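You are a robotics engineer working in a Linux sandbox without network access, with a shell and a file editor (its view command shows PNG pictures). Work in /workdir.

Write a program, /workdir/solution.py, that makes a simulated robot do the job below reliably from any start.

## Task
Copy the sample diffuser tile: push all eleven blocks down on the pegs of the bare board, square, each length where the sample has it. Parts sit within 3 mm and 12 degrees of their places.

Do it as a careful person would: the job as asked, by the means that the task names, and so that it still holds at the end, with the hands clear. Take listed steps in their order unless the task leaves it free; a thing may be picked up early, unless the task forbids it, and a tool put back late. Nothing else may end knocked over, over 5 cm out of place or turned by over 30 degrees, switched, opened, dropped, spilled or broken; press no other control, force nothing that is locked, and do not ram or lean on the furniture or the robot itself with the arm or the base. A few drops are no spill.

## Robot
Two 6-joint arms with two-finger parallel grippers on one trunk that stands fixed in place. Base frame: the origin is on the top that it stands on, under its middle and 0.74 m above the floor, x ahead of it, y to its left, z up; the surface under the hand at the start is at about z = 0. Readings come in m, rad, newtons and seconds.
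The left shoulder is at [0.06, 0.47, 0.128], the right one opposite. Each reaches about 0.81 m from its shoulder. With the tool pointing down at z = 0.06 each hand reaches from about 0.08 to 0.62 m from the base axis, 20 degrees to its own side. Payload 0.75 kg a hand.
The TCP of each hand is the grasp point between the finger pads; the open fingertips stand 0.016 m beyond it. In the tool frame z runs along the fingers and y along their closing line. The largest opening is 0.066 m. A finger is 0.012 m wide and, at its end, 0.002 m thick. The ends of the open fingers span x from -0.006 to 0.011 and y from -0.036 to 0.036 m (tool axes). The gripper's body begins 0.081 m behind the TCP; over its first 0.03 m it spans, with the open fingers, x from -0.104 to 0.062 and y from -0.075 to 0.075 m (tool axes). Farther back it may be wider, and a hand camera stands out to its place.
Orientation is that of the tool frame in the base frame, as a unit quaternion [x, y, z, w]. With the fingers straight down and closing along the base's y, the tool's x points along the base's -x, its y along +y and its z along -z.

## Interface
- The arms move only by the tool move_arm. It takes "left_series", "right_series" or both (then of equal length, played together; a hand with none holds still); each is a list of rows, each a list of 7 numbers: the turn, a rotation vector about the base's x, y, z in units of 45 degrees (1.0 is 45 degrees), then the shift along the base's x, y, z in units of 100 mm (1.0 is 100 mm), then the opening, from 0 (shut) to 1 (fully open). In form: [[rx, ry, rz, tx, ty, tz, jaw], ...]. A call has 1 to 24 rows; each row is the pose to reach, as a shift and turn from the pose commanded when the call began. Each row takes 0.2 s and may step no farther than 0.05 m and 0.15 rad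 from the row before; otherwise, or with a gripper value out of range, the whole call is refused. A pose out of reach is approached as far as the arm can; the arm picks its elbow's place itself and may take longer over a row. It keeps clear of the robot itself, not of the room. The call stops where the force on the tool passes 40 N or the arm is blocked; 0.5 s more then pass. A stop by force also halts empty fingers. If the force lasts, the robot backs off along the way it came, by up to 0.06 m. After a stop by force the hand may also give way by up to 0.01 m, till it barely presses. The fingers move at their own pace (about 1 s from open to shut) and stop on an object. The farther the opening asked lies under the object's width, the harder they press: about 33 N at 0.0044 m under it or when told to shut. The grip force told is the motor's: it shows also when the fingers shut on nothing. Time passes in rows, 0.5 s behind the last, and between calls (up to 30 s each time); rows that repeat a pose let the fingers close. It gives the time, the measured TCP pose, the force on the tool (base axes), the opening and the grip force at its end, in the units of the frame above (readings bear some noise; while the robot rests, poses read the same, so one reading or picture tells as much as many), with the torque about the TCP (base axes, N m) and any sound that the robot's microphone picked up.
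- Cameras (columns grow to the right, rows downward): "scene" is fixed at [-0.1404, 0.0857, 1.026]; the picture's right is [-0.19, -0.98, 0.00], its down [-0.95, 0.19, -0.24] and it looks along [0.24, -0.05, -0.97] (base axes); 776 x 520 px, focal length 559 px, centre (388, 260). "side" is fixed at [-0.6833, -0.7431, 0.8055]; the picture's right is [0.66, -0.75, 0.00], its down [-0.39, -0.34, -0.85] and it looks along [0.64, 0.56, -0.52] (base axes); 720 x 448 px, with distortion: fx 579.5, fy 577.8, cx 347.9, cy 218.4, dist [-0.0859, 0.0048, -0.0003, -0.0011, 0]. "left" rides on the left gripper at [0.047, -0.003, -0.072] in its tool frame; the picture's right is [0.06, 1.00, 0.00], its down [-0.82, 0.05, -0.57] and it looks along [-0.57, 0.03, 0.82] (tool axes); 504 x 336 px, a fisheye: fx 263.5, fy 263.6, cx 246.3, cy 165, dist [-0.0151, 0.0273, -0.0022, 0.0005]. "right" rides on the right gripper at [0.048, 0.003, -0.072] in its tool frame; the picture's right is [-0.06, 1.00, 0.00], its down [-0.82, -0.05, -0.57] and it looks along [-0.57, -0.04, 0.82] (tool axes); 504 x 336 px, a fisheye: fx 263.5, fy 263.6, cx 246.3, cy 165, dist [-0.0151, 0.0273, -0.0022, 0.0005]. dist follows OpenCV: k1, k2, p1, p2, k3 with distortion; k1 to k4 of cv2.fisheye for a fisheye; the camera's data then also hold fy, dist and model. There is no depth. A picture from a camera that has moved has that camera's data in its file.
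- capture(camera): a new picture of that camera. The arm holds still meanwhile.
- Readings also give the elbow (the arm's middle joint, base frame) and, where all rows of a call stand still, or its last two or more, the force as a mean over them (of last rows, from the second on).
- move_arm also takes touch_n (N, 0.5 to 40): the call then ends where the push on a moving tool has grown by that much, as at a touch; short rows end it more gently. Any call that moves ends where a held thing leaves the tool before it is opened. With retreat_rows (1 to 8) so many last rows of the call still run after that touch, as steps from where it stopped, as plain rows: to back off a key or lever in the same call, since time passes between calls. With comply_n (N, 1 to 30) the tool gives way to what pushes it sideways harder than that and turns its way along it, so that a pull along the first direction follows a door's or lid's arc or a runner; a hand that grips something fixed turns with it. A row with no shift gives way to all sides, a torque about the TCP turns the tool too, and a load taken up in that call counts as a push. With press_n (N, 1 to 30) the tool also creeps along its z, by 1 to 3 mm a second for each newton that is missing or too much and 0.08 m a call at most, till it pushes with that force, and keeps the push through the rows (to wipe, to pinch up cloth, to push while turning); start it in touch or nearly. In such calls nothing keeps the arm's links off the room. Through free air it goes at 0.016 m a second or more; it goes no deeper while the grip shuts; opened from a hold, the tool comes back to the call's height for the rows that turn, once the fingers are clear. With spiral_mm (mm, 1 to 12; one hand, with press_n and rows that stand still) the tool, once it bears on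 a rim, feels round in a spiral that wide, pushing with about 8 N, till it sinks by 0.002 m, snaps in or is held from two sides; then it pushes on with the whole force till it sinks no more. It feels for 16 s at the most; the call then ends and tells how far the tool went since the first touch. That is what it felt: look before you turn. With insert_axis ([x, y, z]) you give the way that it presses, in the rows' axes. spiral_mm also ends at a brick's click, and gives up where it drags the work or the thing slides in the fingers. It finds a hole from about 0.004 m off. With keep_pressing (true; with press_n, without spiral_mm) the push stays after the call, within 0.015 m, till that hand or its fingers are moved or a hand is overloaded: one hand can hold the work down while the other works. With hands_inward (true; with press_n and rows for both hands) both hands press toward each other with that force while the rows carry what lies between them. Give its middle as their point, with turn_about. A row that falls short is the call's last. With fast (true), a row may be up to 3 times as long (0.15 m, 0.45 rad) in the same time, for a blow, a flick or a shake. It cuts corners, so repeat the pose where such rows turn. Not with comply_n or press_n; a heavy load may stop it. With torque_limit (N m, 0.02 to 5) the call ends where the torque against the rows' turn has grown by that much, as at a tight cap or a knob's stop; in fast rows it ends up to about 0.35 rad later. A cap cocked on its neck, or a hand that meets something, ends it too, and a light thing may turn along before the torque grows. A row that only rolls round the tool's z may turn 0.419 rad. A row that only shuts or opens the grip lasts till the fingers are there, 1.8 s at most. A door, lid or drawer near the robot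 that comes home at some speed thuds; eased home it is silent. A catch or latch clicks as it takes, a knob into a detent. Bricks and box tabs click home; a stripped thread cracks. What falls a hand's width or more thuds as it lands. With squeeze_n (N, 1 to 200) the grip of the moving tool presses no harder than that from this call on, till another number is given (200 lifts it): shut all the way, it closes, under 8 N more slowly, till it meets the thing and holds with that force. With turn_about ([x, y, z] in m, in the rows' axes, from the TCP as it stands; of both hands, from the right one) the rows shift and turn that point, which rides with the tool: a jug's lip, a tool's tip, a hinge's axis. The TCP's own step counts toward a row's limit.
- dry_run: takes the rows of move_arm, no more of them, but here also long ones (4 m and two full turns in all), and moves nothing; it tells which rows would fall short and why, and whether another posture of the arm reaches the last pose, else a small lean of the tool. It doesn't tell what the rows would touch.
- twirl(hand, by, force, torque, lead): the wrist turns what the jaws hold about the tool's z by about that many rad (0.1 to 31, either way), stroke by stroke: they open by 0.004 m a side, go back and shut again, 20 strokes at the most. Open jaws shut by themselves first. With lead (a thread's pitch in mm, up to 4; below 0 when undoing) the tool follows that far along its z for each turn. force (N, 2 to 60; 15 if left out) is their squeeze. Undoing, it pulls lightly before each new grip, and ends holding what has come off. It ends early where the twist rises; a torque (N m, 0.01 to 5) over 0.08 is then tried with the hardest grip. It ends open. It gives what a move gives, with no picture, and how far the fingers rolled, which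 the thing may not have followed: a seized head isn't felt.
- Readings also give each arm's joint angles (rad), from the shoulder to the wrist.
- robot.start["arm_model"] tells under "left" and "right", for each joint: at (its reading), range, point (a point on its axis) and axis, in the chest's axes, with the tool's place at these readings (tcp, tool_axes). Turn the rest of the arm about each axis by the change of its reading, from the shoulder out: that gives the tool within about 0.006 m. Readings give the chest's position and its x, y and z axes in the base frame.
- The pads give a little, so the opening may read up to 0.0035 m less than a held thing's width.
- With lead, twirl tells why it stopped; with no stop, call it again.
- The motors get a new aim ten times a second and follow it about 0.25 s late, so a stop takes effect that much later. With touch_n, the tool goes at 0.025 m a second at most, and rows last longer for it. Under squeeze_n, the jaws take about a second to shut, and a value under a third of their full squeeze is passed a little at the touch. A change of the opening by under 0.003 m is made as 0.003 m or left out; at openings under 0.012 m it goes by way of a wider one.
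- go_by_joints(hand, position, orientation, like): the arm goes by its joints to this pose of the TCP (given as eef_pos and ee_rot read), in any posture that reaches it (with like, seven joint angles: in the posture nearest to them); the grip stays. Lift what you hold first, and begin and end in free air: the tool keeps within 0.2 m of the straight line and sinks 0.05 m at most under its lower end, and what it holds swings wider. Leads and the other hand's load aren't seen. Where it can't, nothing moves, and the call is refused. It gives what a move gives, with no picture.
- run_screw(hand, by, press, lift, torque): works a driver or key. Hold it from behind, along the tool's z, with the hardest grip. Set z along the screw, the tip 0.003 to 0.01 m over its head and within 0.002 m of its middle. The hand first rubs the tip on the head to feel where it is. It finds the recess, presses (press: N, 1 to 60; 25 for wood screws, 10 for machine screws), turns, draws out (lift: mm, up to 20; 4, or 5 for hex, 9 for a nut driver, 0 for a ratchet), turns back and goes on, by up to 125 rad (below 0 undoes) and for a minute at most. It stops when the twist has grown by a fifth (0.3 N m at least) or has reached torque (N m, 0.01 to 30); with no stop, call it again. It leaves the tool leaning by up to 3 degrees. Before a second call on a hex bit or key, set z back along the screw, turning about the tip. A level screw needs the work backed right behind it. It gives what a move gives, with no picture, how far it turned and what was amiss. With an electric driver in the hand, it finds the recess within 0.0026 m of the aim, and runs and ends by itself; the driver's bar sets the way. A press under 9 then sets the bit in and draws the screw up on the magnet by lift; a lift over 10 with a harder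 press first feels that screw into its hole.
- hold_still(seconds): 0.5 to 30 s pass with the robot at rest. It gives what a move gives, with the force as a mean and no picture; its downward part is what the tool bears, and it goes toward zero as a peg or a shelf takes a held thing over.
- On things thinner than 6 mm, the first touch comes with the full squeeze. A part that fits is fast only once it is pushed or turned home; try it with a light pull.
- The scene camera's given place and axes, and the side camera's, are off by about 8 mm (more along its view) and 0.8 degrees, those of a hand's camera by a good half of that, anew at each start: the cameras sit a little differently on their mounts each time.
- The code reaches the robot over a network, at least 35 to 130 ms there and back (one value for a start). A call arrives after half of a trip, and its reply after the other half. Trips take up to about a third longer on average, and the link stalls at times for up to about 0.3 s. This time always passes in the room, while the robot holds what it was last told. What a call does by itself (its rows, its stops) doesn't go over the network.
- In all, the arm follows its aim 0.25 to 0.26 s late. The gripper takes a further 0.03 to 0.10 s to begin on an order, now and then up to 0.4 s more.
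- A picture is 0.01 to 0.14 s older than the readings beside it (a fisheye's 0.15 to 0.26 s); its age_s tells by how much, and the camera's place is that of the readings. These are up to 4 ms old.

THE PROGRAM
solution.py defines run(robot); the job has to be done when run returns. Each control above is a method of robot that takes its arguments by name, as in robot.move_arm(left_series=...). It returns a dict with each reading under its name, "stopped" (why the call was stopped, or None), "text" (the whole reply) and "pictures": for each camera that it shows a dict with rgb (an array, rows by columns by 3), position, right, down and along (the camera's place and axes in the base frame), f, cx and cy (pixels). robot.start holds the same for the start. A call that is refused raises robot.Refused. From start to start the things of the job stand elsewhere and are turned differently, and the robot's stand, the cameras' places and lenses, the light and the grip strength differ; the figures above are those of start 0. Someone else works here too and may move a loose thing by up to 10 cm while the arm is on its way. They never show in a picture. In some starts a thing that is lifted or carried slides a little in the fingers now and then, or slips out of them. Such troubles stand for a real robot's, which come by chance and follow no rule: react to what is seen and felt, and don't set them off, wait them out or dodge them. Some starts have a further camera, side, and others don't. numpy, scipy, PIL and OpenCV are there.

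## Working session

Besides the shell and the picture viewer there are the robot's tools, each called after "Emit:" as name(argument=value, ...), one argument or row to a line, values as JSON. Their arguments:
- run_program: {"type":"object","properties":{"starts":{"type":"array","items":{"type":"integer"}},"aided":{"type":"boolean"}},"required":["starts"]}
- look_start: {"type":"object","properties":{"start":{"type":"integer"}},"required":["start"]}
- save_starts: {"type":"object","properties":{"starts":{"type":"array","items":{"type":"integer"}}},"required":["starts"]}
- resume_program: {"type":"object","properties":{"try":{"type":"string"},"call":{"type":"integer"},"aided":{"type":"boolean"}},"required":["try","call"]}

Start 0 reads:
clock: 0.0
left_eef_pos: [0.2984, 0.1904, 0.2981]
left_ee_rot: [0.002, 1.0, 0.008, -0.007]
left_contact_force: [-0.5, 0.1, 0.2]
left_moment: [-0.01, 0.02, -0.02]
left_gripper_width: 0.0659
left_grip_force: 0.0
left_joint angles: [0.864, 0.073, 0.0, 1.246, 0.002, 1.845, 0.86]
left_elbow: [0.1129, 0.408, 0.4229]
right_eef_pos: [0.3392, -0.0887, 0.2107]
right_ee_rot: [-0.004, 1.0, -0.008, -0.007]
right_contact_force: [-0.6, 0.3, 0.8]
right_moment: [0.0, -0.03, -0.04]
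right_gripper_width: 0.0659
right_grip_force: 0.1
right_joint angles: [0.937, 0.429, 0.0, 1.026, 0.002, 1.707, 0.93]
right_elbow: [0.1661, -0.3258, 0.376]
chest position: [-0.0001, -0.0001, 0.1277]
chest axes: [[1.0, -0.0004, 0.0], [0.0004, 1.0, 0.0], [0.0, 0.0, 1.0]]
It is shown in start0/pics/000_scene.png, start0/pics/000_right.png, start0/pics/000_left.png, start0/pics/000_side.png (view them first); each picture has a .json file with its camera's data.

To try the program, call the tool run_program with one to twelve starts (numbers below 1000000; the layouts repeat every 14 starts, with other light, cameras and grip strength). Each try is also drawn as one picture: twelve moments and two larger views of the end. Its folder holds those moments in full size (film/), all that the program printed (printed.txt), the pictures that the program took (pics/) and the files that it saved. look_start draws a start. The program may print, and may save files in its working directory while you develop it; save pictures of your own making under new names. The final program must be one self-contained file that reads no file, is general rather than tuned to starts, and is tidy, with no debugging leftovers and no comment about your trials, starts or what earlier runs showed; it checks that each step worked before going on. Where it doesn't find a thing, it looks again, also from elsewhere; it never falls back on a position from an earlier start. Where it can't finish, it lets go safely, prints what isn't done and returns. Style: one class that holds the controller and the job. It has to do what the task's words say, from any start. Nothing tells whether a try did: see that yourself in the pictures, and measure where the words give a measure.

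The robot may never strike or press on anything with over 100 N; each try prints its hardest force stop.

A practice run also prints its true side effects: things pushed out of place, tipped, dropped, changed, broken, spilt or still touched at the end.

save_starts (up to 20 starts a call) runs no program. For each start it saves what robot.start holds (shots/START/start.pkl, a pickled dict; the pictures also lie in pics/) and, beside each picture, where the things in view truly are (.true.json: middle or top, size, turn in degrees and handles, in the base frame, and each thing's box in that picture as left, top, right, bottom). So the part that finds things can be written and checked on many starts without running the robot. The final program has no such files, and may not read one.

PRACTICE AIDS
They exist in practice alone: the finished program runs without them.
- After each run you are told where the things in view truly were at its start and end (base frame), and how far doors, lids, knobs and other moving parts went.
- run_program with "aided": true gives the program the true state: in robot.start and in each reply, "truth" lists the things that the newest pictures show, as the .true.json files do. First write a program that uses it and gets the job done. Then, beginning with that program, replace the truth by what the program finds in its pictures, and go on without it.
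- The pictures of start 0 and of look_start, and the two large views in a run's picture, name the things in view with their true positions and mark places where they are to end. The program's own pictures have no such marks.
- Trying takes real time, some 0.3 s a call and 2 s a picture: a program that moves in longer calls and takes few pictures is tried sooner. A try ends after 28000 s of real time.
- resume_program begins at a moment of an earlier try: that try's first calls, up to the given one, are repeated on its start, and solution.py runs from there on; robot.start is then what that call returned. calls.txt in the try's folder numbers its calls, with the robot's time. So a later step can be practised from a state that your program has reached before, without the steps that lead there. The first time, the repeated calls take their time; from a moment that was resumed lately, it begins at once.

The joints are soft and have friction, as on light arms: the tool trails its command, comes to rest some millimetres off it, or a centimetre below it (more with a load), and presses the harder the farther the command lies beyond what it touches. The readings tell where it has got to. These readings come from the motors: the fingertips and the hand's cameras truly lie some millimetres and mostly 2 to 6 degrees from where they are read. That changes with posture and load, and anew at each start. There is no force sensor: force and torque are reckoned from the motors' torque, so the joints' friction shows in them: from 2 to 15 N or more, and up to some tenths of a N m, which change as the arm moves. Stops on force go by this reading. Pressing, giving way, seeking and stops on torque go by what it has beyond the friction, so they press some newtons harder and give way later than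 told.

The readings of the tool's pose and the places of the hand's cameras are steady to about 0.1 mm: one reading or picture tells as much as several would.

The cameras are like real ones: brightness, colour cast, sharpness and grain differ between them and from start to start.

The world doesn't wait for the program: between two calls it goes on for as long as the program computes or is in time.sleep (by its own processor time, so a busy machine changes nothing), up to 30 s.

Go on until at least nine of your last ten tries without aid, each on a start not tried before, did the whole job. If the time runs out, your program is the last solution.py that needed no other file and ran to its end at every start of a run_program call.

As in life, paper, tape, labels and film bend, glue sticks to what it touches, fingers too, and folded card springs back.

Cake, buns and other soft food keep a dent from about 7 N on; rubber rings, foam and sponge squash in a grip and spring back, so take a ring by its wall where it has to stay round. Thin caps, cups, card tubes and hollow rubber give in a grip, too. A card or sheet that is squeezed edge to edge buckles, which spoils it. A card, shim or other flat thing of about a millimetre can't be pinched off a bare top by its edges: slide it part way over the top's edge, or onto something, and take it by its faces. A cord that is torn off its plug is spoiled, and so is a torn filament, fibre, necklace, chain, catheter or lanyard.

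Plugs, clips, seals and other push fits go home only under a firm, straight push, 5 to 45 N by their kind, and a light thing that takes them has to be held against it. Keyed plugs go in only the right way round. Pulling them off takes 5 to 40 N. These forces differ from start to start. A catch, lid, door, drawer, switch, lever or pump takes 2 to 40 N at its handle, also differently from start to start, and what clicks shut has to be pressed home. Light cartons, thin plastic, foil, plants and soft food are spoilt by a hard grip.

```bash
cd /workdir; ls -laR . | head -50; cat start0/pics/*.json; nproc; free -g; python3 --version
```

```text
.:
total 16
drwxr-xr-x  4 agent agent 4096 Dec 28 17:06 .
drwxr-xr-x 22 root  root  4096 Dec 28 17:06 ..
drwxr-xr-x  2 agent agent 4096 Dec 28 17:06 pics
drwxr-xr-x  3 agent agent 4096 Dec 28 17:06 start0

./pics:
total 8
drwxr-xr-x 2 agent agent 4096 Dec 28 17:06 .
drwxr-xr-x 4 agent agent 4096 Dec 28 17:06 ..

./start0:
total 12
drwxr-xr-x 3 agent agent 4096 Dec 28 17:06 .
drwxr-xr-x 4 agent agent 4096 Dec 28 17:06 ..
drwxr-xr-x 2 agent agent 4096 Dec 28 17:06 pics

./start0/pics:
total 1432
drwxr-xr-x 2 agent agent   4096 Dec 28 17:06 .
drwxr-xr-x 3 agent agent   4096 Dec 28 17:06 ..
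-rw-r--r-- 1 agent agent    274 Jan  1  1970 000_left.json
-rw-r--r-- 1 agent agent 211857 Jan  1  1970 000_left.png
-rw-r--r-- 1 agent agent    277 Jan  1  1970 000_right.json
-rw-r--r-- 1 agent agent 210817 Jan  1  1970 000_right.png
-rw-r--r-- 1 agent agent    198 Jan  1  1970 000_scene.json
-rw-r--r-- 1 agent agent 576777 Jan  1  1970 000_scene.png
-rw-r--r-- 1 agent agent    278 Jan  1  1970 000_side.json
-rw-r--r-- 1 agent agent 438072 Jan  1  1970 000_side.png
{"position": [0.252, 0.1858, 0.3697], "right": [-0.0554, 0.9983, 0.0168], "down": [0.8259, 0.0364, 0.5627], "along": [0.5611, 0.0451, -0.8265], "f": 263.5, "cx": 246.3, "cy": 165.0, "fy": 263.6, "dist": [-0.0151, 0.0273, -0.0022, 0.0005], "model": "fisheye", "age_s": 0.223}{"position": [0.2923, -0.0846, 0.2826], "right": [0.0538, 0.9984, -0.0175], "down": [0.8258, -0.0346, 0.5629], "along": [0.5614, -0.0447, -0.8264], "f": 263.5, "cx": 246.3, "cy": 165.0, "fy": 263.6, "dist": [-0.0151, 0.0273, -0.0022, 0.0005], "model": "fisheye", "age_s": 0.18}{"position": [-0.1404, 0.0857, 1.026], "right": [-0.1908, -0.9816, 0.0], "down": [-0.9529, 0.1852, -0.2402], "along": [0.2358, -0.0458, -0.9707], "f": 558.6, "cx": 388.0, "cy": 260.0, "age_s": 0.05}{"position": [-0.6833, -0.7431, 0.8055], "right": [0.6581, -0.7529, 0.0], "down": [-0.3936, -0.344, -0.8525], "along": [0.6419, 0.561, -0.5228], "f": 579.5, "cx": 347.9, "cy": 218.4, "fy": 577.8, "dist": [-0.0859, 0.0048, -0.0003, -0.0011, 0], "model": "radial", "age_s": 0.047}2
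               total        used        free      shared  buff/cache   available
Mem:               3           0           3           0           0           3
Swap:              0           0           0
Python 3.13.15
```

View /workdir/start0/pics/000_scene.png

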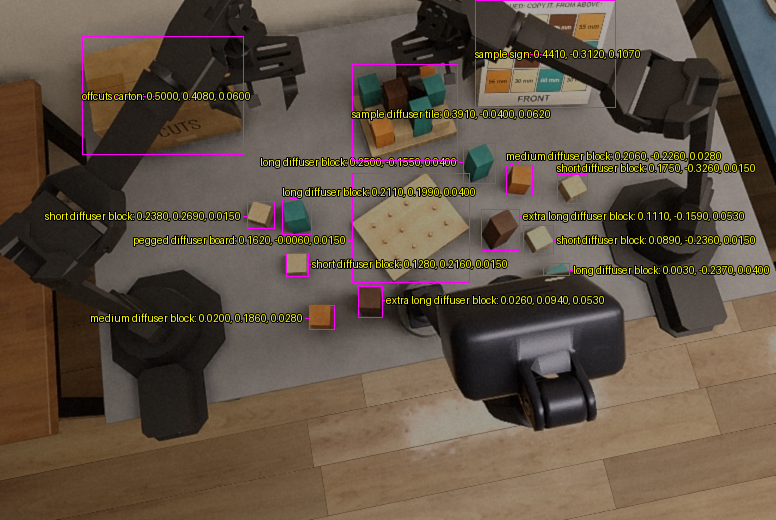

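View /workdir/start0/pics/000_right.png

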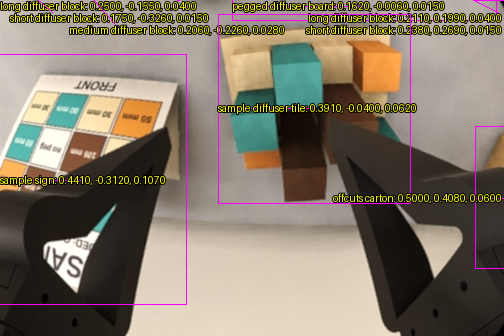

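View /workdir/start0/pics/000_left.png

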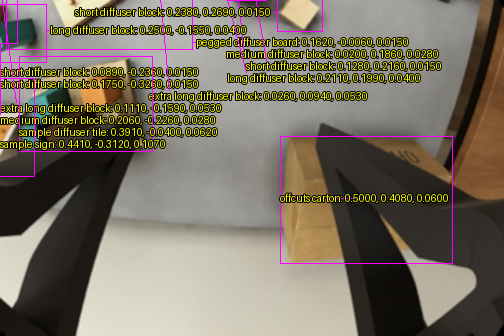

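View /workdir/start0/pics/000_side.png

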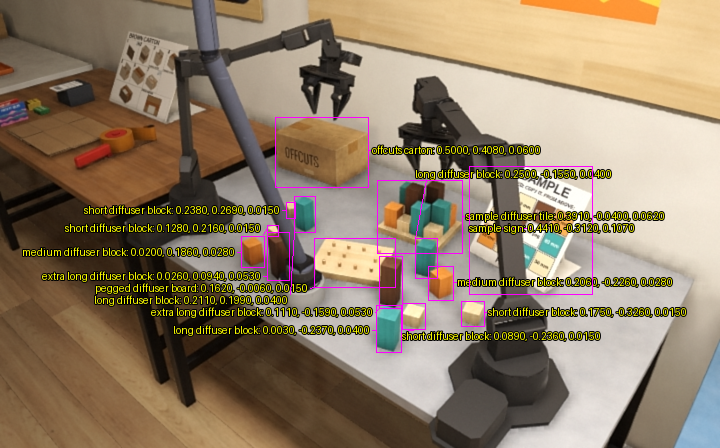

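Emit:
save_starts(
  starts=[0,1,2,3,4,5,6,7,8,9,10,11,12,13],
)

```text
shots/0: start.pkl, pics/000_scene.true.json, pics/000_right.true.json, pics/000_left.true.json, pics/000_side.true.json
shots/1: start.pkl, pics/000_scene.true.json, pics/000_right.true.json, pics/000_left.true.json, pics/000_side.true.json
shots/2: start.pkl, pics/000_scene.true.json, pics/000_right.true.json, pics/000_left.true.json, pics/000_side.true.json
shots/3: start.pkl, pics/000_scene.true.json, pics/000_right.true.json, pics/000_left.true.json, pics/000_side.true.json
shots/4: start.pkl, pics/000_scene.true.json, pics/000_right.true.json, pics/000_left.true.json, pics/000_side.true.json
shots/5: start.pkl, pics/000_scene.true.json, pics/000_right.true.json, pics/000_left.true.json, pics/000_side.true.json
shots/6: start.pkl, pics/000_scene.true.json, pics/000_right.true.json, pics/000_left.true.json, pics/000_side.true.json
shots/7: start.pkl, pics/000_scene.true.json, pics/000_right.true.json, pics/000_left.true.json, pics/000_side.true.json
shots/8: start.pkl, pics/000_scene.true.json, pics/000_right.true.json, pics/000_left.true.json, pics/000_side.true.json
shots/9: start.pkl, pics/000_scene.true.json, pics/000_right.true.json, pics/000_left.true.json, pics/000_side.true.json
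shots/10: start.pkl, pics/000_scene.true.json, pics/000_right.true.json, pics/000_left.true.json, pics/000_side.true.json
shots/11: start.pkl, pics/000_scene.true.json, pics/000_right.true.json, pics/000_left.true.json, pics/000_side.true.json
shots/12: start.pkl, pics/000_scene.true.json, pics/000_right.true.json, pics/000_left.true.json, pics/000_side.true.json
shots/13: start.pkl, pics/000_scene.true.json, pics/000_right.true.json, pics/000_left.true.json, pics/000_side.true.json
```

```bash
cd /workdir; ls shots/0 shots/0/pics; cat shots/0/pics/000_scene.true.json; python3 -c "
import pickle,numpy as np
s=pickle.load(open('shots/0/start.pkl','rb'))
def show(d,ind=0):
    for k,v in d.items():
        if isinstance(v,dict):
            print(' '*ind+str(k)+':'); show(v,ind+2)
        elif isinstance(v,np.ndarray) and v.size>30: print(' '*ind+str(k),v.shape,v.dtype)
        else: print(' '*ind+str(k),repr(v))
show(s)
"; pip list 2>/dev/null
```

```text
shots/0:
pics
start.pkl

shots/0/pics:
000_left.json
000_left.png
000_left.true.json
000_right.json
000_right.png
000_right.true.json
000_scene.json
000_scene.png
000_scene.true.json
000_side.json
000_side.png
000_side.true.json
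{"time_s": 0.0, "things": [{"name": "pegged diffuser board", "centre": [0.162, -0.006, 0.015], "size": [0.176, 0.138, 0.03], "yaw": -65.0, "tilt": 0, "foot_top_z": [0.0, 0.03], "box": [352, 173, 469, 282]}, {"name": "medium diffuser block", "centre": [0.02, 0.186, 0.028], "size": [0.036, 0.036, 0.055], "yaw": -102.0, "tilt": 0, "foot_top_z": [0.0, 0.055], "box": [309, 305, 334, 329]}, {"name": "short diffuser block", "centre": [0.089, -0.236, 0.015], "size": [0.036, 0.036, 0.03], "yaw": -75.0, "tilt": 0, "foot_top_z": [0.0, 0.03], "box": [523, 225, 553, 253]}, {"name": "long diffuser block", "centre": [0.25, -0.155, 0.04], "size": [0.036, 0.036, 0.08], "yaw": -76.0, "tilt": 0, "foot_top_z": [0.0, 0.08], "box": [463, 143, 495, 183]}, {"name": "short diffuser block", "centre": [0.128, 0.216, 0.015], "size": [0.036, 0.036, 0.03], "yaw": -99.0, "tilt": 0, "foot_top_z": [0.0, 0.03], "box": [286, 253, 308, 276]}, {"name": "short diffuser block", "centre": [0.175, -0.326, 0.015], "size": [0.036, 0.036, 0.03], "yaw": -75.0, "tilt": 0, "foot_top_z": [0.0, 0.03], "box": [557, 174, 587, 203]}, {"name": "extra long diffuser block", "centre": [0.026, 0.094, 0.053], "size": [0.036, 0.036, 0.105], "yaw": -103.0, "tilt": 0, "foot_top_z": [0.0, 0.105], "box": [358, 286, 382, 317]}, {"name": "long diffuser block", "centre": [0.211, 0.199, 0.04], "size": [0.036, 0.036, 0.08], "yaw": -89.0, "tilt": 0, "foot_top_z": [0.0, 0.08], "box": [282, 199, 311, 234]}, {"name": "long diffuser block", "centre": [0.003, -0.237, 0.04], "size": [0.036, 0.036, 0.08], "yaw": -72.0, "tilt": 0, "foot_top_z": [0.0, 0.08], "box": [543, 263, 569, 275]}, {"name": "short diffuser block", "centre": [0.238, 0.269, 0.015], "size": [0.036, 0.036, 0.03], "yaw": -118.0, "tilt": 0, "foot_top_z": [0.0, 0.03], "box": [247,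 201, 274, 228]}, {"name": "extra long diffuser block", "centre": [0.111, -0.159, 0.053], "size": [0.036, 0.036, 0.105], "yaw": -73.0, "tilt": 0, "foot_top_z": [0.0, 0.105], "box": [481, 209, 519, 250]}, {"name": "medium diffuser block", "centre": [0.206, -0.226, 0.028], "size": [0.036, 0.036, 0.055], "yaw": -109.0, "tilt": 0, "foot_top_z": [0.0, 0.055], "box": [506, 165, 532, 195]}, {"name": "sample diffuser tile", "centre": [0.391, -0.04, 0.062], "size": [0.176, 0.138, 0.123], "yaw": -83.0, "tilt": 0, "foot_top_z": [0.0, 0.123], "box": [352, 64, 457, 160]}, {"name": "sample sign", "centre": [0.441, -0.312, 0.107], "size": [0.22, 0.153, 0.213], "yaw": -100.0, "tilt": 0, "foot_top_z": [0.0, 0.213], "box": [475, 0, 615, 107]}, {"name": "offcuts carton", "centre": [0.5, 0.408, 0.06], "size": [0.24, 0.16, 0.12], "yaw": -86.0, "tilt": 0, "foot_top_z": [0.0, 0.12], "box": [82, 36, 243, 154]}]}stopped None
text 'clock: 0.0\nleft_eef_pos: [0.2984, 0.1904, 0.2981]\nleft_ee_rot: [0.002, 1.0, 0.008, -0.007]\nleft_contact_force: [-0.5, 0.1, 0.2]\nleft_moment: [-0.01, 0.02, -0.02]\nleft_gripper_width: 0.0659\nleft_grip_force: 0.0\nleft_joint angles: [0.864, 0.073, 0.0, 1.246, 0.002, 1.845, 0.86]\nleft_elbow: [0.1129, 0.408, 0.4229]\nright_eef_pos: [0.3392, -0.0887, 0.2107]\nright_ee_rot: [-0.004, 1.0, -0.008, -0.007]\nright_contact_force: [-0.6, 0.3, 0.8]\nright_moment: [0.0, -0.03, -0.04]\nright_gripper_width: 0.0659\nright_grip_force: 0.1\nright_joint angles: [0.937, 0.429, 0.0, 1.026, 0.002, 1.707, 0.93]\nright_elbow: [0.1661, -0.3258, 0.376]\nchest position: [-0.0001, -0.0001, 0.1277]\nchest axes: [[1.0, -0.0004, 0.0], [0.0004, 1.0, 0.0], [0.0, 0.0, 1.0]]'
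clock 0.0
left_eef_pos [0.2984, 0.1904, 0.2981]
left_ee_rot [0.002, 1.0, 0.008, -0.007]
left_contact_force [-0.5, 0.1, 0.2]
left_moment [-0.01, 0.02, -0.02]
left_gripper_width 0.0659
left_grip_force 0.0
left_joint angles [0.864, 0.073, 0.0, 1.246, 0.002, 1.845, 0.86]
left_elbow [0.1129, 0.408, 0.4229]
right_eef_pos [0.3392, -0.0887, 0.2107]
right_ee_rot [-0.004, 1.0, -0.008, -0.007]
right_contact_force [-0.6, 0.3, 0.8]
right_moment [0.0, -0.03, -0.04]
right_gripper_width 0.0659
right_grip_force 0.1
right_joint angles [0.937, 0.429, 0.0, 1.026, 0.002, 1.707, 0.93]
right_elbow [0.1661, -0.3258, 0.376]
chest position [-0.0001, -0.0001, 0.1277]
chest axes [[1.0, -0.0004, 0.0], [0.0004, 1.0, 0.0], [0.0, 0.0, 1.0]]
pictures:
  scene:
    position array([-0.1404,  0.0857,  1.026 ])
    right array([-0.1908, -0.9816,  0.    ])
    down array([-0.9529,  0.1852, -0.2402])
    along array([ 0.2358, -0.0458, -0.9707])
    f 558.6
    cx 388.0
    cy 260.0
    age_s 0.05
    rgb (520, 776, 3) uint8
  right:
    position array([ 0.2923, -0.0846,  0.2826])
    right array([ 0.0538,  0.9984, -0.0175])
    down array([ 0.8258, -0.0346,  0.5629])
    along array([ 0.5614, -0.0447, -0.8264])
    f 263.5
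    cx 246.3
    cy 165.0
    fy 263.6
    dist array([-0.0151,  0.0273, -0.0022,  0.0005])
    model 'fisheye'
    age_s 0.18
    rgb (336, 504, 3) uint8
  left:
    position array([0.252 , 0.1858, 0.3697])
    right array([-0.0554,  0.9983,  0.0168])
    down array([0.8259, 0.0364, 0.5627])
    along array([ 0.5611,  0.0451, -0.8265])
    f 263.5
    cx 246.3
    cy 165.0
    fy 263.6
    dist array([-0.0151,  0.0273, -0.0022,  0.0005])
    model 'fisheye'
    age_s 0.223
    rgb (336, 504, 3) uint8
  side:
    position array([-0.6833, -0.7431,  0.8055])
    right array([ 0.6581, -0.7529,  0.    ])
    down array([-0.3936, -0.344 , -0.8525])
    along array([ 0.6419,  0.561 , -0.5228])
    f 579.5
    cx 347.9
    cy 218.4
    fy 577.8
    dist array([-0.0859,  0.0048, -0.0003, -0.0011,  0.    ])
    model 'radial'
    age_s 0.047
    rgb (448, 720, 3) uint8
arm_model:
  left:
    at [0.86464, 0.07278, 0.0, 1.24582, 0.00087, 1.84516, 0.8608]
    range [[-3.05433, 3.05433], [-1.81514, 1.22173], [0.0, 0.0], [0.03491, 3.10669], [-3.05433, 3.05433], [-1.8326, 2.19911], [-3.05433, 3.05433]]
    point [[0.06, 0.47, -0.048], [0.06, 0.47, 0.0], [0.06, 0.47, 0.0], [0.1127, 0.4082, 0.2949], [0.2384, 0.2609, 0.3448], [0.3012, 0.1872, 0.3698], [0.2997, 0.1889, 0.2651]]
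    axis [[0.0, 0.0, -1.0], [0.7608, 0.649, 0.0], [0.0, 0.0, 0.0], [0.7608, 0.649, 0.0], [-0.6284, 0.7367, -0.2495], [0.761, 0.6488, -0.0009], [0.015, -0.0163, 0.9998]]
    slides [False, False, False, False, False, False, False]
    tcp [0.2983, 0.1904, 0.1701]
    tool_axes [[-0.9999, 0.0031, 0.0143], [0.0033, 0.9999, 0.0162], [-0.0142, 0.0163, -0.9998]]
  right:
    at [0.93794, 0.42935, 0.0, 1.02678, 0.00209, 1.70746, 0.93009]
    range [[-3.05433, 3.05433], [-1.81514, 1.22173], [0.0, 0.0], [0.03491, 3.10669], [-3.05433, 3.05433], [-1.8326, 2.19911], [-3.05433, 3.05433]]
    point [[0.06, -0.47, -0.048], [0.06, -0.47, 0.0], [0.06, -0.47, 0.0], [0.1659, -0.3257, 0.248], [0.2834, -0.1654, 0.2709], [0.3422, -0.0853, 0.2824], [0.3406, -0.0871, 0.1777]]
    axis [[0.0, 0.0, 1.0], [-0.8063, 0.5915, 0.0], [0.0, 0.0, 0.0], [-0.8063, 0.5915, 0.0], [0.5876, 0.801, 0.1145], [-0.8065, 0.5913, 0.0021], [-0.0147, -0.0165, -0.9998]]
    slides [False, False, False, False, False, False, False]
    tcp [0.3393, -0.0886, 0.0827]
    tool_axes [[-0.9999, -0.0071, 0.014], [-0.0073, 0.9998, -0.0164], [-0.0139, -0.0165, -0.9998]]
```

```bash
cd /workdir; python3 -c "
import numpy, scipy, cv2, PIL
print(numpy.__version__, scipy.__version__, cv2.__version__, PIL.__version__)
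try:
    import matplotlib; print(matplotlib.__version__)
except Exception as e: print(e)
try:
    import mujoco; print('mujoco')
except Exception as e: print(e)
"
python3 - <<'E'
import json
for s in range(14):
    t=json.load(open(f'shots/{s}/pics/000_scene.true.json'))['things']
    print('---',s, len(t))
    for x in sorted(t,key=lambda x:x['name']):
        print('  ',x['name'],x['centre'],x['size'],x['yaw'],x['tilt'], [k for k in x if k not in ('name','centre','size','yaw','tilt','foot_top_z','box')])
E
which gcc g++ cc clang
```

```text
2.3.5 1.16.1 4.12.0 12.3.0
No module named 'matplotlib'
mujoco
--- 0 15
   extra long diffuser block [0.026, 0.094, 0.053] [0.036, 0.036, 0.105] -103.0 0 []
   extra long diffuser block [0.111, -0.159, 0.053] [0.036, 0.036, 0.105] -73.0 0 []
   long diffuser block [0.25, -0.155, 0.04] [0.036, 0.036, 0.08] -76.0 0 []
   long diffuser block [0.211, 0.199, 0.04] [0.036, 0.036, 0.08] -89.0 0 []
   long diffuser block [0.003, -0.237, 0.04] [0.036, 0.036, 0.08] -72.0 0 []
   medium diffuser block [0.02, 0.186, 0.028] [0.036, 0.036, 0.055] -102.0 0 []
   medium diffuser block [0.206, -0.226, 0.028] [0.036, 0.036, 0.055] -109.0 0 []
   offcuts carton [0.5, 0.408, 0.06] [0.24, 0.16, 0.12] -86.0 0 []
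   pegged diffuser board [0.162, -0.006, 0.015] [0.176, 0.138, 0.03] -65.0 0 []
   sample diffuser tile [0.391, -0.04, 0.062] [0.176, 0.138, 0.123] -83.0 0 []
   sample sign [0.441, -0.312, 0.107] [0.22, 0.153, 0.213] -100.0 0 []
   short diffuser block [0.089, -0.236, 0.015] [0.036, 0.036, 0.03] -75.0 0 []
   short diffuser block [0.128, 0.216, 0.015] [0.036, 0.036, 0.03] -99.0 0 []
   short diffuser block [0.175, -0.326, 0.015] [0.036, 0.036, 0.03] -75.0 0 []
   short diffuser block [0.238, 0.269, 0.015] [0.036, 0.036, 0.03] -118.0 0 []
--- 1 15
   extra long diffuser block [0.143, 0.123, 0.053] [0.036, 0.036, 0.105] -77.0 0 []
   extra long diffuser block [0.337, -0.122, 0.053] [0.036, 0.036, 0.105] -61.0 0 []
   long diffuser block [0.177, -0.219, 0.04] [0.036, 0.036, 0.08] -110.0 0 []
   long diffuser block [0.163, 0.215, 0.04] [0.036, 0.036, 0.08] -113.0 0 []
   long diffuser block [0.025, -0.155, 0.04] [0.036, 0.036, 0.08] -63.0 0 []
   medium diffuser block [-0.033, 0.087, 0.028] [0.036, 0.036, 0.055] -63.0 0 []
   medium diffuser block [0.085, -0.231, 0.028] [0.036, 0.036, 0.055] -122.0 0 []
   offcuts carton [0.5, 0.408, 0.06] [0.24, 0.16, 0.12] -86.0 0 []
   pegged diffuser board [0.159, -0.03, 0.015] [0.176, 0.138, 0.03] -79.0 0 []
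   sample diffuser tile [0.402, 0.076, 0.062] [0.176, 0.138, 0.123] -82.0 0 []
   sample sign [0.395, -0.314, 0.107] [0.22, 0.153, 0.213] -57.0 0 []
   short diffuser block [0.164, -0.324, 0.015] [0.036, 0.036, 0.03] -87.0 0 []
   short diffuser block [0.044, 0.186, 0.015] [0.036, 0.036, 0.03] -78.0 0 []
   short diffuser block [0.236, -0.308, 0.015] [0.036, 0.036, 0.03] -94.0 0 []
   short diffuser block [0.295, 0.224, 0.015] [0.036, 0.036, 0.03] -78.0 0 []
--- 2 15
   extra long diffuser block [0.127, 0.243, 0.053] [0.036, 0.036, 0.105] -65.0 0 []
   extra long diffuser block [0.191, -0.133, 0.053] [0.036, 0.036, 0.105] -81.0 0 []
   long diffuser block [0.123, -0.137, 0.04] [0.036, 0.036, 0.08] -109.0 0 []
   long diffuser block [0.239, 0.234, 0.04] [0.036, 0.036, 0.08] -72.0 0 []
   long diffuser block [-0.021, -0.17, 0.04] [0.036, 0.036, 0.08] -73.0 0 []
   medium diffuser block [0.027, 0.12, 0.028] [0.036, 0.036, 0.055] -117.0 0 []
   medium diffuser block [0.163, -0.301, 0.028] [0.036, 0.036, 0.055] -83.0 0 []
   offcuts carton [0.5, 0.458, 0.06] [0.24, 0.16, 0.12] -86.0 0 []
   pegged diffuser board [0.158, 0.051, 0.015] [0.176, 0.138, 0.03] -74.0 0 []
   sample diffuser tile [0.377, 0.121, 0.062] [0.176, 0.138, 0.123] -101.0 0 []
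   sample sign [0.49, -0.141, 0.107] [0.22, 0.153, 0.213] -103.0 0 []
   short diffuser block [0.078, -0.257, 0.015] [0.036, 0.036, 0.03] -95.0 0 []
   short diffuser block [0.113, 0.313, 0.015] [0.036, 0.036, 0.03] -129.0 0 []
   short diffuser block [0.145, -0.23, 0.015] [0.036, 0.036, 0.03] -96.0 0 []
   short diffuser block [0.313, 0.28, 0.015] [0.036, 0.036, 0.03] -72.0 0 []
--- 3 15
   extra long diffuser block [0.095, 0.153, 0.053] [0.036, 0.036, 0.105] -97.0 0 []
   extra long diffuser block [0.233, -0.266, 0.053] [0.036, 0.036, 0.105] -91.0 0 []
   long diffuser block [0.002, -0.117, 0.04] [0.036, 0.036, 0.08] -64.0 0 []
   long diffuser block [0.174, 0.111, 0.04] [0.036, 0.036, 0.08] -97.0 0 []
   long diffuser block [0.03, -0.213, 0.04] [0.036, 0.036, 0.08] -83.0 0 []
   medium diffuser block [0.002, 0.092, 0.028] [0.036, 0.036, 0.055] -124.0 0 []
   medium diffuser block [0.2, -0.209, 0.028] [0.036, 0.036, 0.055] -76.0 0 []
   offcuts carton [0.5, 0.408, 0.06] [0.24, 0.16, 0.12] -86.0 0 []
   pegged diffuser board [0.159, -0.049, 0.015] [0.176, 0.138, 0.03] -114.0 0 []
   sample diffuser tile [0.4, 0.008, 0.062] [0.176, 0.138, 0.123] -126.0 0 []
   sample sign [0.393, -0.321, 0.107] [0.22, 0.153, 0.213] -109.0 0 []
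   short diffuser block [0.136, -0.329, 0.015] [0.036, 0.036, 0.03] -110.0 0 []
   short diffuser block [0.098, 0.246, 0.015] [0.036, 0.036, 0.03] -97.0 0 []
   short diffuser block [0.204, -0.375, 0.015] [0.036, 0.036, 0.03] -86.0 0 []
   short diffuser block [0.219, 0.215, 0.015] [0.036, 0.036, 0.03] -96.0 0 []
--- 4 15
   extra long diffuser block [0.106, 0.202, 0.053] [0.036, 0.036, 0.105] -62.0 0 []
   extra long diffuser block [0.291, -0.199, 0.053] [0.036, 0.036, 0.105] -109.0 0 []
   long diffuser block [0.188, -0.25, 0.04] [0.036, 0.036, 0.08] -100.0 0 []
   long diffuser block [0.228, 0.131, 0.04] [0.036, 0.036, 0.08] -77.0 0 []
   long diffuser block [0.017, -0.223, 0.04] [0.036, 0.036, 0.08] -70.0 0 []
   medium diffuser block [0.099, 0.099, 0.028] [0.036, 0.036, 0.055] -103.0 0 []
   medium diffuser block [0.121, -0.292, 0.028] [0.036, 0.036, 0.055] -58.0 0 []
   offcuts carton [0.5, 0.408, 0.06] [0.24, 0.16, 0.12] -86.0 0 []
   pegged diffuser board [0.165, -0.069, 0.015] [0.176, 0.138, 0.03] -96.0 0 []
   sample diffuser tile [0.362, 0.056, 0.062] [0.176, 0.138, 0.123] -81.0 0 []
   sample sign [0.49, -0.238, 0.107] [0.22, 0.153, 0.213] -61.0 0 []
   short diffuser block [-0.003, -0.314, 0.015] [0.036, 0.036, 0.03] -80.0 0 []
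   short diffuser block [0.0, 0.172, 0.015] [0.036, 0.036, 0.03] -124.0 0 []
   short diffuser block [0.24, -0.316, 0.015] [0.036, 0.036, 0.03] -65.0 0 []
   short diffuser block [0.202, 0.214, 0.015] [0.036, 0.036, 0.03] -102.0 0 []
--- 5 15
   extra long diffuser block [0.141, 0.131, 0.053] [0.036, 0.036, 0.105] -100.0 0 []
   extra long diffuser block [0.273, -0.193, 0.053] [0.036, 0.036, 0.105] -127.0 0 []
   long diffuser block [0.117, -0.229, 0.04] [0.036, 0.036, 0.08] -103.0 0 []
   long diffuser block [0.252, 0.178, 0.04] [0.036, 0.036, 0.08] -43.0 0 []
   long diffuser block [0.0, -0.146, 0.04] [0.036, 0.036, 0.08] -118.0 0 []
   medium diffuser block [-0.034, 0.119, 0.028] [0.036, 0.036, 0.055] -67.0 0 []
   medium diffuser block [0.187, -0.214, 0.028] [0.036, 0.036, 0.055] -100.0 0 []
   offcuts carton [0.5, 0.408, 0.06] [0.24, 0.16, 0.12] -86.0 0 []
   pegged diffuser board [0.153, -0.06, 0.015] [0.176, 0.138, 0.03] -97.0 0 []
   sample diffuser tile [0.428, 0.094, 0.062] [0.176, 0.138, 0.123] -56.0 0 []
   sample sign [0.456, -0.253, 0.107] [0.22, 0.153, 0.213] -79.0 0 []
   short diffuser block [0.127, -0.304, 0.015] [0.036, 0.036, 0.03] -67.0 0 []
   short diffuser block [0.162, 0.234, 0.015] [0.036, 0.036, 0.03] -83.0 0 []
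   short diffuser block [0.227, -0.275, 0.015] [0.036, 0.036, 0.03] -109.0 0 []
   short diffuser block [0.114, 0.317, 0.015] [0.036, 0.036, 0.03] -120.0 0 []
--- 6 15
   extra long diffuser block [0.032, 0.095, 0.053] [0.036, 0.036, 0.105] -82.0 0 []
   extra long diffuser block [0.312, -0.171, 0.053] [0.036, 0.036, 0.105] -92.0 0 []
   long diffuser block [0.137, -0.25, 0.04] [0.036, 0.036, 0.08] -99.0 0 []
   long diffuser block [0.123, 0.204, 0.04] [0.036, 0.036, 0.08] -48.0 0 []
   long diffuser block [-0.019, -0.224, 0.04] [0.036, 0.036, 0.08] -72.0 0 []
   medium diffuser block [0.004, 0.15, 0.028] [0.036, 0.036, 0.055] -88.0 0 []
   medium diffuser block [0.222, -0.239, 0.028] [0.036, 0.036, 0.055] -65.0 0 []
   offcuts carton [0.5, 0.408, 0.06] [0.24, 0.16, 0.12] -86.0 0 []
   pegged diffuser board [0.156, -0.073, 0.015] [0.176, 0.138, 0.03] -75.0 0 []
   sample diffuser tile [0.407, 0.076, 0.062] [0.176, 0.138, 0.123] -54.0 0 []
   sample sign [0.402, -0.324, 0.107] [0.22, 0.153, 0.213] -88.0 0 []
   short diffuser block [0.047, -0.264, 0.015] [0.036, 0.036, 0.03] -69.0 0 []
   short diffuser block [0.095, 0.308, 0.015] [0.036, 0.036, 0.03] -84.0 0 []
   short diffuser block [0.187, -0.325, 0.015] [0.036, 0.036, 0.03] -125.0 0 []
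   short diffuser block [0.183, 0.273, 0.015] [0.036, 0.036, 0.03] -46.0 0 []
--- 7 15
   extra long diffuser block [0.15, 0.118, 0.053] [0.036, 0.036, 0.105] -127.0 0 []
   extra long diffuser block [0.241, -0.26, 0.053] [0.036, 0.036, 0.105] -59.0 0 []
   long diffuser block [0.172, -0.209, 0.04] [0.036, 0.036, 0.08] -89.0 0 []
   long diffuser block [0.108, 0.188, 0.04] [0.036, 0.036, 0.08] -107.0 0 []
   long diffuser block [0.034, -0.196, 0.04] [0.036, 0.036, 0.08] -93.0 0 []
   medium diffuser block [0.009, 0.102, 0.028] [0.036, 0.036, 0.055] -98.0 0 []
   medium diffuser block [0.12, -0.266, 0.028] [0.036, 0.036, 0.055] -83.0 0 []
   offcuts carton [0.5, 0.408, 0.06] [0.24, 0.16, 0.12] -86.0 0 []
   pegged diffuser board [0.175, -0.04, 0.015] [0.176, 0.138, 0.03] -102.0 0 []
   sample diffuser tile [0.417, 0.072, 0.062] [0.176, 0.138, 0.123] -58.0 0 []
   sample sign [0.453, -0.326, 0.107] [0.22, 0.153, 0.213] -99.0 0 []
   short diffuser block [-0.026, -0.327, 0.015] [0.036, 0.036, 0.03] -134.0 0 []
   short diffuser block [0.124, 0.311, 0.015] [0.036, 0.036, 0.03] -70.0 0 []
   short diffuser block [0.31, -0.287, 0.015] [0.036, 0.036, 0.03] -74.0 0 []
   short diffuser block [0.305, 0.222, 0.015] [0.036, 0.036, 0.03] -74.0 0 []
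--- 8 15
   extra long diffuser block [0.117, 0.091, 0.053] [0.036, 0.036, 0.105] -121.0 0 []
   extra long diffuser block [0.189, -0.262, 0.053] [0.036, 0.036, 0.105] -116.0 0 []
   long diffuser block [0.029, -0.127, 0.04] [0.036, 0.036, 0.08] -66.0 0 []
   long diffuser block [0.272, 0.059, 0.04] [0.036, 0.036, 0.08] -79.0 0 []
   long diffuser block [0.095, -0.232, 0.04] [0.036, 0.036, 0.08] -57.0 0 []
   medium diffuser block [0.014, 0.109, 0.028] [0.036, 0.036, 0.055] -65.0 0 []
   medium diffuser block [0.192, -0.197, 0.028] [0.036, 0.036, 0.055] -83.0 0 []
   offcuts carton [0.5, 0.408, 0.06] [0.24, 0.16, 0.12] -86.0 0 []
   pegged diffuser board [0.151, -0.057, 0.015] [0.176, 0.138, 0.03] -81.0 0 []
   sample diffuser tile [0.425, 0.0, 0.062] [0.176, 0.138, 0.123] -68.0 0 []
   sample sign [0.346, -0.262, 0.107] [0.22, 0.153, 0.213] -92.0 0 []
   short diffuser block [0.007, -0.322, 0.015] [0.036, 0.036, 0.03] -73.0 0 []
   short diffuser block [0.134, 0.224, 0.015] [0.036, 0.036, 0.03] -93.0 0 []
   short diffuser block [0.185, -0.329, 0.015] [0.036, 0.036, 0.03] -90.0 0 []
   short diffuser block [0.197, 0.258, 0.015] [0.036, 0.036, 0.03] -86.0 0 []
--- 9 15
   extra long diffuser block [0.007, 0.092, 0.053] [0.036, 0.036, 0.105] -127.0 0 []
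   extra long diffuser block [0.242, -0.2, 0.053] [0.036, 0.036, 0.105] -90.0 0 []
   long diffuser block [0.186, -0.203, 0.04] [0.036, 0.036, 0.08] -106.0 0 []
   long diffuser block [0.251, 0.159, 0.04] [0.036, 0.036, 0.08] -72.0 0 []
   long diffuser block [-0.012, -0.16, 0.04] [0.036, 0.036, 0.08] -46.0 0 []
   medium diffuser block [0.139, 0.161, 0.028] [0.036, 0.036, 0.055] -95.0 0 []
   medium diffuser block [0.103, -0.275, 0.028] [0.036, 0.036, 0.055] -86.0 0 []
   offcuts carton [0.5, 0.408, 0.06] [0.24, 0.16, 0.12] -86.0 0 []
   pegged diffuser board [0.174, -0.034, 0.015] [0.176, 0.138, 0.03] -77.0 0 []
   sample diffuser tile [0.386, 0.011, 0.062] [0.176, 0.138, 0.123] -65.0 0 []
   sample sign [0.484, -0.237, 0.107] [0.22, 0.153, 0.213] -90.0 0 []
   short diffuser block [-0.012, -0.27, 0.015] [0.036, 0.036, 0.03] -130.0 0 []
   short diffuser block [0.093, 0.225, 0.015] [0.036, 0.036, 0.03] -119.0 0 []
   short diffuser block [0.204, -0.266, 0.015] [0.036, 0.036, 0.03] -105.0 0 []
   short diffuser block [0.314, 0.247, 0.015] [0.036, 0.036, 0.03] -96.0 0 []
--- 10 15
   extra long diffuser block [0.198, 0.098, 0.053] [0.036, 0.036, 0.105] -117.0 0 []
   extra long diffuser block [0.258, -0.21, 0.053] [0.036, 0.036, 0.105] -129.0 0 []
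   long diffuser block [0.159, -0.243, 0.04] [0.036, 0.036, 0.08] -60.0 0 []
   long diffuser block [0.14, 0.16, 0.04] [0.036, 0.036, 0.08] -108.0 0 []
   long diffuser block [0.02, -0.232, 0.04] [0.036, 0.036, 0.08] -45.0 0 []
   medium diffuser block [0.013, 0.132, 0.028] [0.036, 0.036, 0.055] -123.0 0 []
   medium diffuser block [0.133, -0.307, 0.028] [0.036, 0.036, 0.055] -103.0 0 []
   offcuts carton [0.5, 0.408, 0.06] [0.24, 0.16, 0.12] -86.0 0 []
   pegged diffuser board [0.167, -0.049, 0.015] [0.176, 0.138, 0.03] -93.0 0 []
   sample diffuser tile [0.342, -0.032, 0.062] [0.176, 0.138, 0.123] -88.0 0 []
   sample sign [0.4, -0.275, 0.107] [0.22, 0.153, 0.213] -103.0 0 []
   short diffuser block [0.067, -0.303, 0.015] [0.036, 0.036, 0.03] -124.0 0 []
   short diffuser block [0.035, 0.235, 0.015] [0.036, 0.036, 0.03] -135.0 0 []
   short diffuser block [0.253, -0.322, 0.015] [0.036, 0.036, 0.03] -97.0 0 []
   short diffuser block [0.179, 0.227, 0.015] [0.036, 0.036, 0.03] -104.0 0 []
--- 11 15
   extra long diffuser block [0.101, 0.156, 0.053] [0.036, 0.036, 0.105] -76.0 0 []
   extra long diffuser block [0.186, -0.188, 0.053] [0.036, 0.036, 0.105] -105.0 0 []
   long diffuser block [0.026, -0.096, 0.04] [0.036, 0.036, 0.08] -73.0 0 []
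   long diffuser block [0.272, 0.144, 0.04] [0.036, 0.036, 0.08] -76.0 0 []
   long diffuser block [0.013, -0.24, 0.04] [0.036, 0.036, 0.08] -109.0 0 []
   medium diffuser block [0.124, 0.212, 0.028] [0.036, 0.036, 0.055] -89.0 0 []
   medium diffuser block [0.112, -0.23, 0.028] [0.036, 0.036, 0.055] -70.0 0 []
   offcuts carton [0.5, 0.408, 0.06] [0.24, 0.16, 0.12] -86.0 0 []
   pegged diffuser board [0.178, -0.035, 0.015] [0.176, 0.138, 0.03] -63.0 0 []
   sample diffuser tile [0.422, 0.076, 0.062] [0.176, 0.138, 0.123] -69.0 0 []
   sample sign [0.393, -0.313, 0.107] [0.22, 0.153, 0.213] -128.0 0 []
   short diffuser block [0.116, -0.296, 0.015] [0.036, 0.036, 0.03] -65.0 0 []
   short diffuser block [0.067, 0.245, 0.015] [0.036, 0.036, 0.03] -117.0 0 []
   short diffuser block [0.196, -0.317, 0.015] [0.036, 0.036, 0.03] -74.0 0 []
   short diffuser block [0.286, 0.223, 0.015] [0.036, 0.036, 0.03] -98.0 0 []
--- 12 15
   extra long diffuser block [0.113, 0.162, 0.053] [0.036, 0.036, 0.105] -90.0 0 []
   extra long diffuser block [0.29, -0.247, 0.053] [0.036, 0.036, 0.105] -99.0 0 []
   long diffuser block [0.021, -0.123, 0.04] [0.036, 0.036, 0.08] -86.0 0 []
   long diffuser block [0.149, 0.232, 0.04] [0.036, 0.036, 0.08] -93.0 0 []
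   long diffuser block [0.126, -0.246, 0.04] [0.036, 0.036, 0.08] -103.0 0 []
   medium diffuser block [0.049, 0.17, 0.028] [0.036, 0.036, 0.055] -104.0 0 []
   medium diffuser block [0.059, -0.235, 0.028] [0.036, 0.036, 0.055] -114.0 0 []
   offcuts carton [0.5, 0.408, 0.06] [0.24, 0.16, 0.12] -86.0 0 []
   pegged diffuser board [0.149, -0.01, 0.015] [0.176, 0.138, 0.03] -103.0 0 []
   sample diffuser tile [0.446, 0.011, 0.062] [0.176, 0.138, 0.123] -60.0 0 []
   sample sign [0.41, -0.275, 0.107] [0.22, 0.153, 0.213] -92.0 0 []
   short diffuser block [-0.01, -0.325, 0.015] [0.036, 0.036, 0.03] -109.0 0 []
   short diffuser block [0.123, 0.308, 0.015] [0.036, 0.036, 0.03] -69.0 0 []
   short diffuser block [0.202, -0.301, 0.015] [0.036, 0.036, 0.03] -139.0 0 []
   short diffuser block [0.173, 0.166, 0.015] [0.036, 0.036, 0.03] -48.0 0 []
--- 13 15
   extra long diffuser block [0.007, 0.082, 0.053] [0.036, 0.036, 0.105] -67.0 0 []
   extra long diffuser block [0.224, -0.148, 0.053] [0.036, 0.036, 0.105] -86.0 0 []
   long diffuser block [0.129, -0.161, 0.04] [0.036, 0.036, 0.08] -68.0 0 []
   long diffuser block [0.28, 0.24, 0.04] [0.036, 0.036, 0.08] -115.0 0 []
   long diffuser block [0.047, -0.179, 0.04] [0.036, 0.036, 0.08] -67.0 0 []
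   medium diffuser block [0.132, 0.199, 0.028] [0.036, 0.036, 0.055] -84.0 0 []
   medium diffuser block [0.122, -0.27, 0.028] [0.036, 0.036, 0.055] -78.0 0 []
   offcuts carton [0.5, 0.458, 0.06] [0.24, 0.16, 0.12] -86.0 0 []
   pegged diffuser board [0.169, 0.008, 0.015] [0.176, 0.138, 0.03] -107.0 0 []
   sample diffuser tile [0.368, 0.039, 0.062] [0.176, 0.138, 0.123] -107.0 0 []
   sample sign [0.411, -0.281, 0.107] [0.22, 0.153, 0.213] -65.0 0 []
   short diffuser block [-0.011, -0.265, 0.015] [0.036, 0.036, 0.03] -134.0 0 []
   short diffuser block [0.067, 0.291, 0.015] [0.036, 0.036, 0.03] -97.0 0 []
   short diffuser block [0.253, -0.279, 0.015] [0.036, 0.036, 0.03] -64.0 0 []
   short diffuser block [0.355, 0.274, 0.015] [0.036, 0.036, 0.03] -55.0 0 []which: no gcc in (/usr/local/sbin:/usr/local/bin:/usr/sbin:/usr/bin:/sbin:/bin)
which: no g++ in (/usr/local/sbin:/usr/local/bin:/usr/sbin:/usr/bin:/sbin:/bin)
which: no cc in (/usr/local/sbin:/usr/local/bin:/usr/sbin:/usr/bin:/sbin:/bin)
which: no clang in (/usr/local/sbin:/usr/local/bin:/usr/sbin:/usr/bin:/sbin:/bin)
```

```bash
cd /workdir; mkdir -p tmp; python3 - <<'E'
import cv2,numpy as np,pickle
ims=[]
for s in range(14):
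    d=pickle.load(open(f'shots/{s}/start.pkl','rb'))
    p=d['pictures']['scene']
    print(s,list(d['pictures']),p['position'],p['along'],p['right'],p['f'],p['rgb'].shape,p.get('model'),p.get('dist'), d['left_eef_pos'],d['right_eef_pos'], d['arm_model']['left']['point'][0])
    ims.append(p['rgb'][:,:,::-1])
for k in range(0,14,4):
    g=ims[k:k+4]
    while len(g)<4: g.append(np.zeros_like(g[0]))
    cv2.imwrite(f'tmp/sc{k}.png',np.vstack([np.hstack(g[:2]),np.hstack(g[2:])]))
E
```

```text
0 ['scene', 'right', 'left', 'side'] [-0.1404  0.0857  1.026 ] [ 0.2358 -0.0458 -0.9707] [-0.1908 -0.9816  0.    ] 558.6 (520, 776, 3) None None [0.2984, 0.1904, 0.2981] [0.3392, -0.0887, 0.2107] [0.06, 0.47, -0.048]
1 ['scene', 'right', 'left', 'side'] [-0.0278  0.0991  0.9817] [ 0.2148 -0.2441 -0.9457] [-0.7506 -0.6608  0.    ] 568.3 (520, 776, 3) None None [0.3175, 0.1554, 0.2423] [0.3399, -0.0904, 0.2433] [0.06, 0.47, -0.048]
2 ['scene', 'right', 'left', 'side'] [-0.0696 -0.3137  1.03  ] [ 0.3221  0.2487 -0.9135] [ 0.6113 -0.7914  0.    ] 634.1 (520, 776, 3) None None [0.2769, 0.315, 0.3395] [0.3948, -0.4701, 0.2023] [0.06, 0.47, -0.048]
3 ['scene', 'right', 'left', 'side'] [-0.185   0.2817  1.2991] [ 0.2126 -0.233  -0.949 ] [-0.7387 -0.6741  0.    ] 714.3 (520, 776, 3) None None [0.3996, 0.249, 0.2121] [0.3493, -0.0424, 0.2127] [0.06, 0.47, -0.048]
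4 ['scene', 'right', 'left', 'side'] [-0.0117 -0.0615  1.0339] [ 0.1835 -0.0292 -0.9826] [-0.157  -0.9876  0.    ] 577.9 (520, 776, 3) None None [0.3749, 0.183, 0.2111] [0.3325, -0.1143, 0.2522] [0.06, 0.47, -0.048]
5 ['scene', 'right', 'left', 'side'] [-0.0692  0.1064  1.0112] [ 0.1825 -0.143  -0.9728] [-0.6169 -0.787   0.    ] 463.7 (520, 776, 3) None None [0.3428, 0.2393, 0.2507] [0.2708, -0.0963, 0.2598] [0.06, 0.47, -0.048]
6 ['scene', 'right', 'left', 'side'] [-0.0208  0.0893  1.0455] [ 0.134  -0.1508 -0.9794] [-0.7475 -0.6642  0.    ] 494.3 (520, 776, 3) None None [0.3378, 0.1014, 0.2106] [0.3648, -0.2018, 0.2123] [0.06, 0.47, -0.048]
7 ['scene', 'right', 'left', 'side'] [-0.1443 -0.1307  0.9891] [ 0.318   0.1035 -0.9424] [ 0.3096 -0.9509  0.    ] 634.5 (520, 776, 3) None None [0.3273, 0.1333, 0.2608] [0.3244, -0.1381, 0.2477] [0.06, 0.47, -0.048]
8 ['scene', 'right', 'left', 'side'] [-0.1405  0.0084  0.956 ] [ 0.2501 -0.0105 -0.9682] [-0.0418 -0.9991  0.    ] 557.1 (520, 776, 3) None None [0.3535, 0.2227, 0.2116] [0.3427, -0.0754, 0.2099] [0.06, 0.47, -0.048]
9 ['scene', 'right', 'left', 'side'] [-0.0387 -0.1747  1.0448] [ 0.2384  0.1319 -0.9622] [ 0.4841 -0.875   0.    ] 609.7 (520, 776, 3) None None [0.3512, 0.2259, 0.2118] [0.329, -0.1267, 0.2112] [0.06, 0.47, -0.048]
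10 ['scene', 'right', 'left', 'side'] [-0.0229  0.1565  0.9718] [ 0.121  -0.1957 -0.9732] [-0.8505 -0.526   0.    ] 487.7 (520, 776, 3) None None [0.3698, 0.1937, 0.2116] [0.3289, -0.1243, 0.2113] [0.06, 0.47, -0.048]
11 ['scene', 'right', 'left', 'side'] [-0.08   -0.1456  0.9744] [ 0.2087  0.25   -0.9455] [ 0.7677 -0.6409  0.    ] 523.2 (520, 776, 3) None None [0.3028, 0.2895, 0.3055] [0.3474, -0.0539, 0.2102] [0.06, 0.47, -0.048]
12 ['scene', 'right', 'left', 'side'] [0.0095 0.2005 1.0051] [ 0.1608 -0.2342 -0.9588] [-0.8244 -0.566   0.    ] 544.3 (520, 776, 3) None None [0.2899, 0.2039, 0.2754] [0.2863, -0.0115, 0.2093] [0.06, 0.47, -0.048]
13 ['scene', 'right', 'left', 'side'] [0.0523 0.1607 1.0669] [ 0.0418 -0.2226 -0.974 ] [-0.9829 -0.1844  0.    ] 552.2 (520, 776, 3) None None [0.3085, 0.2833, 0.2858] [0.3475, -0.0557, 0.2101] [0.06, 0.47, -0.048]
```

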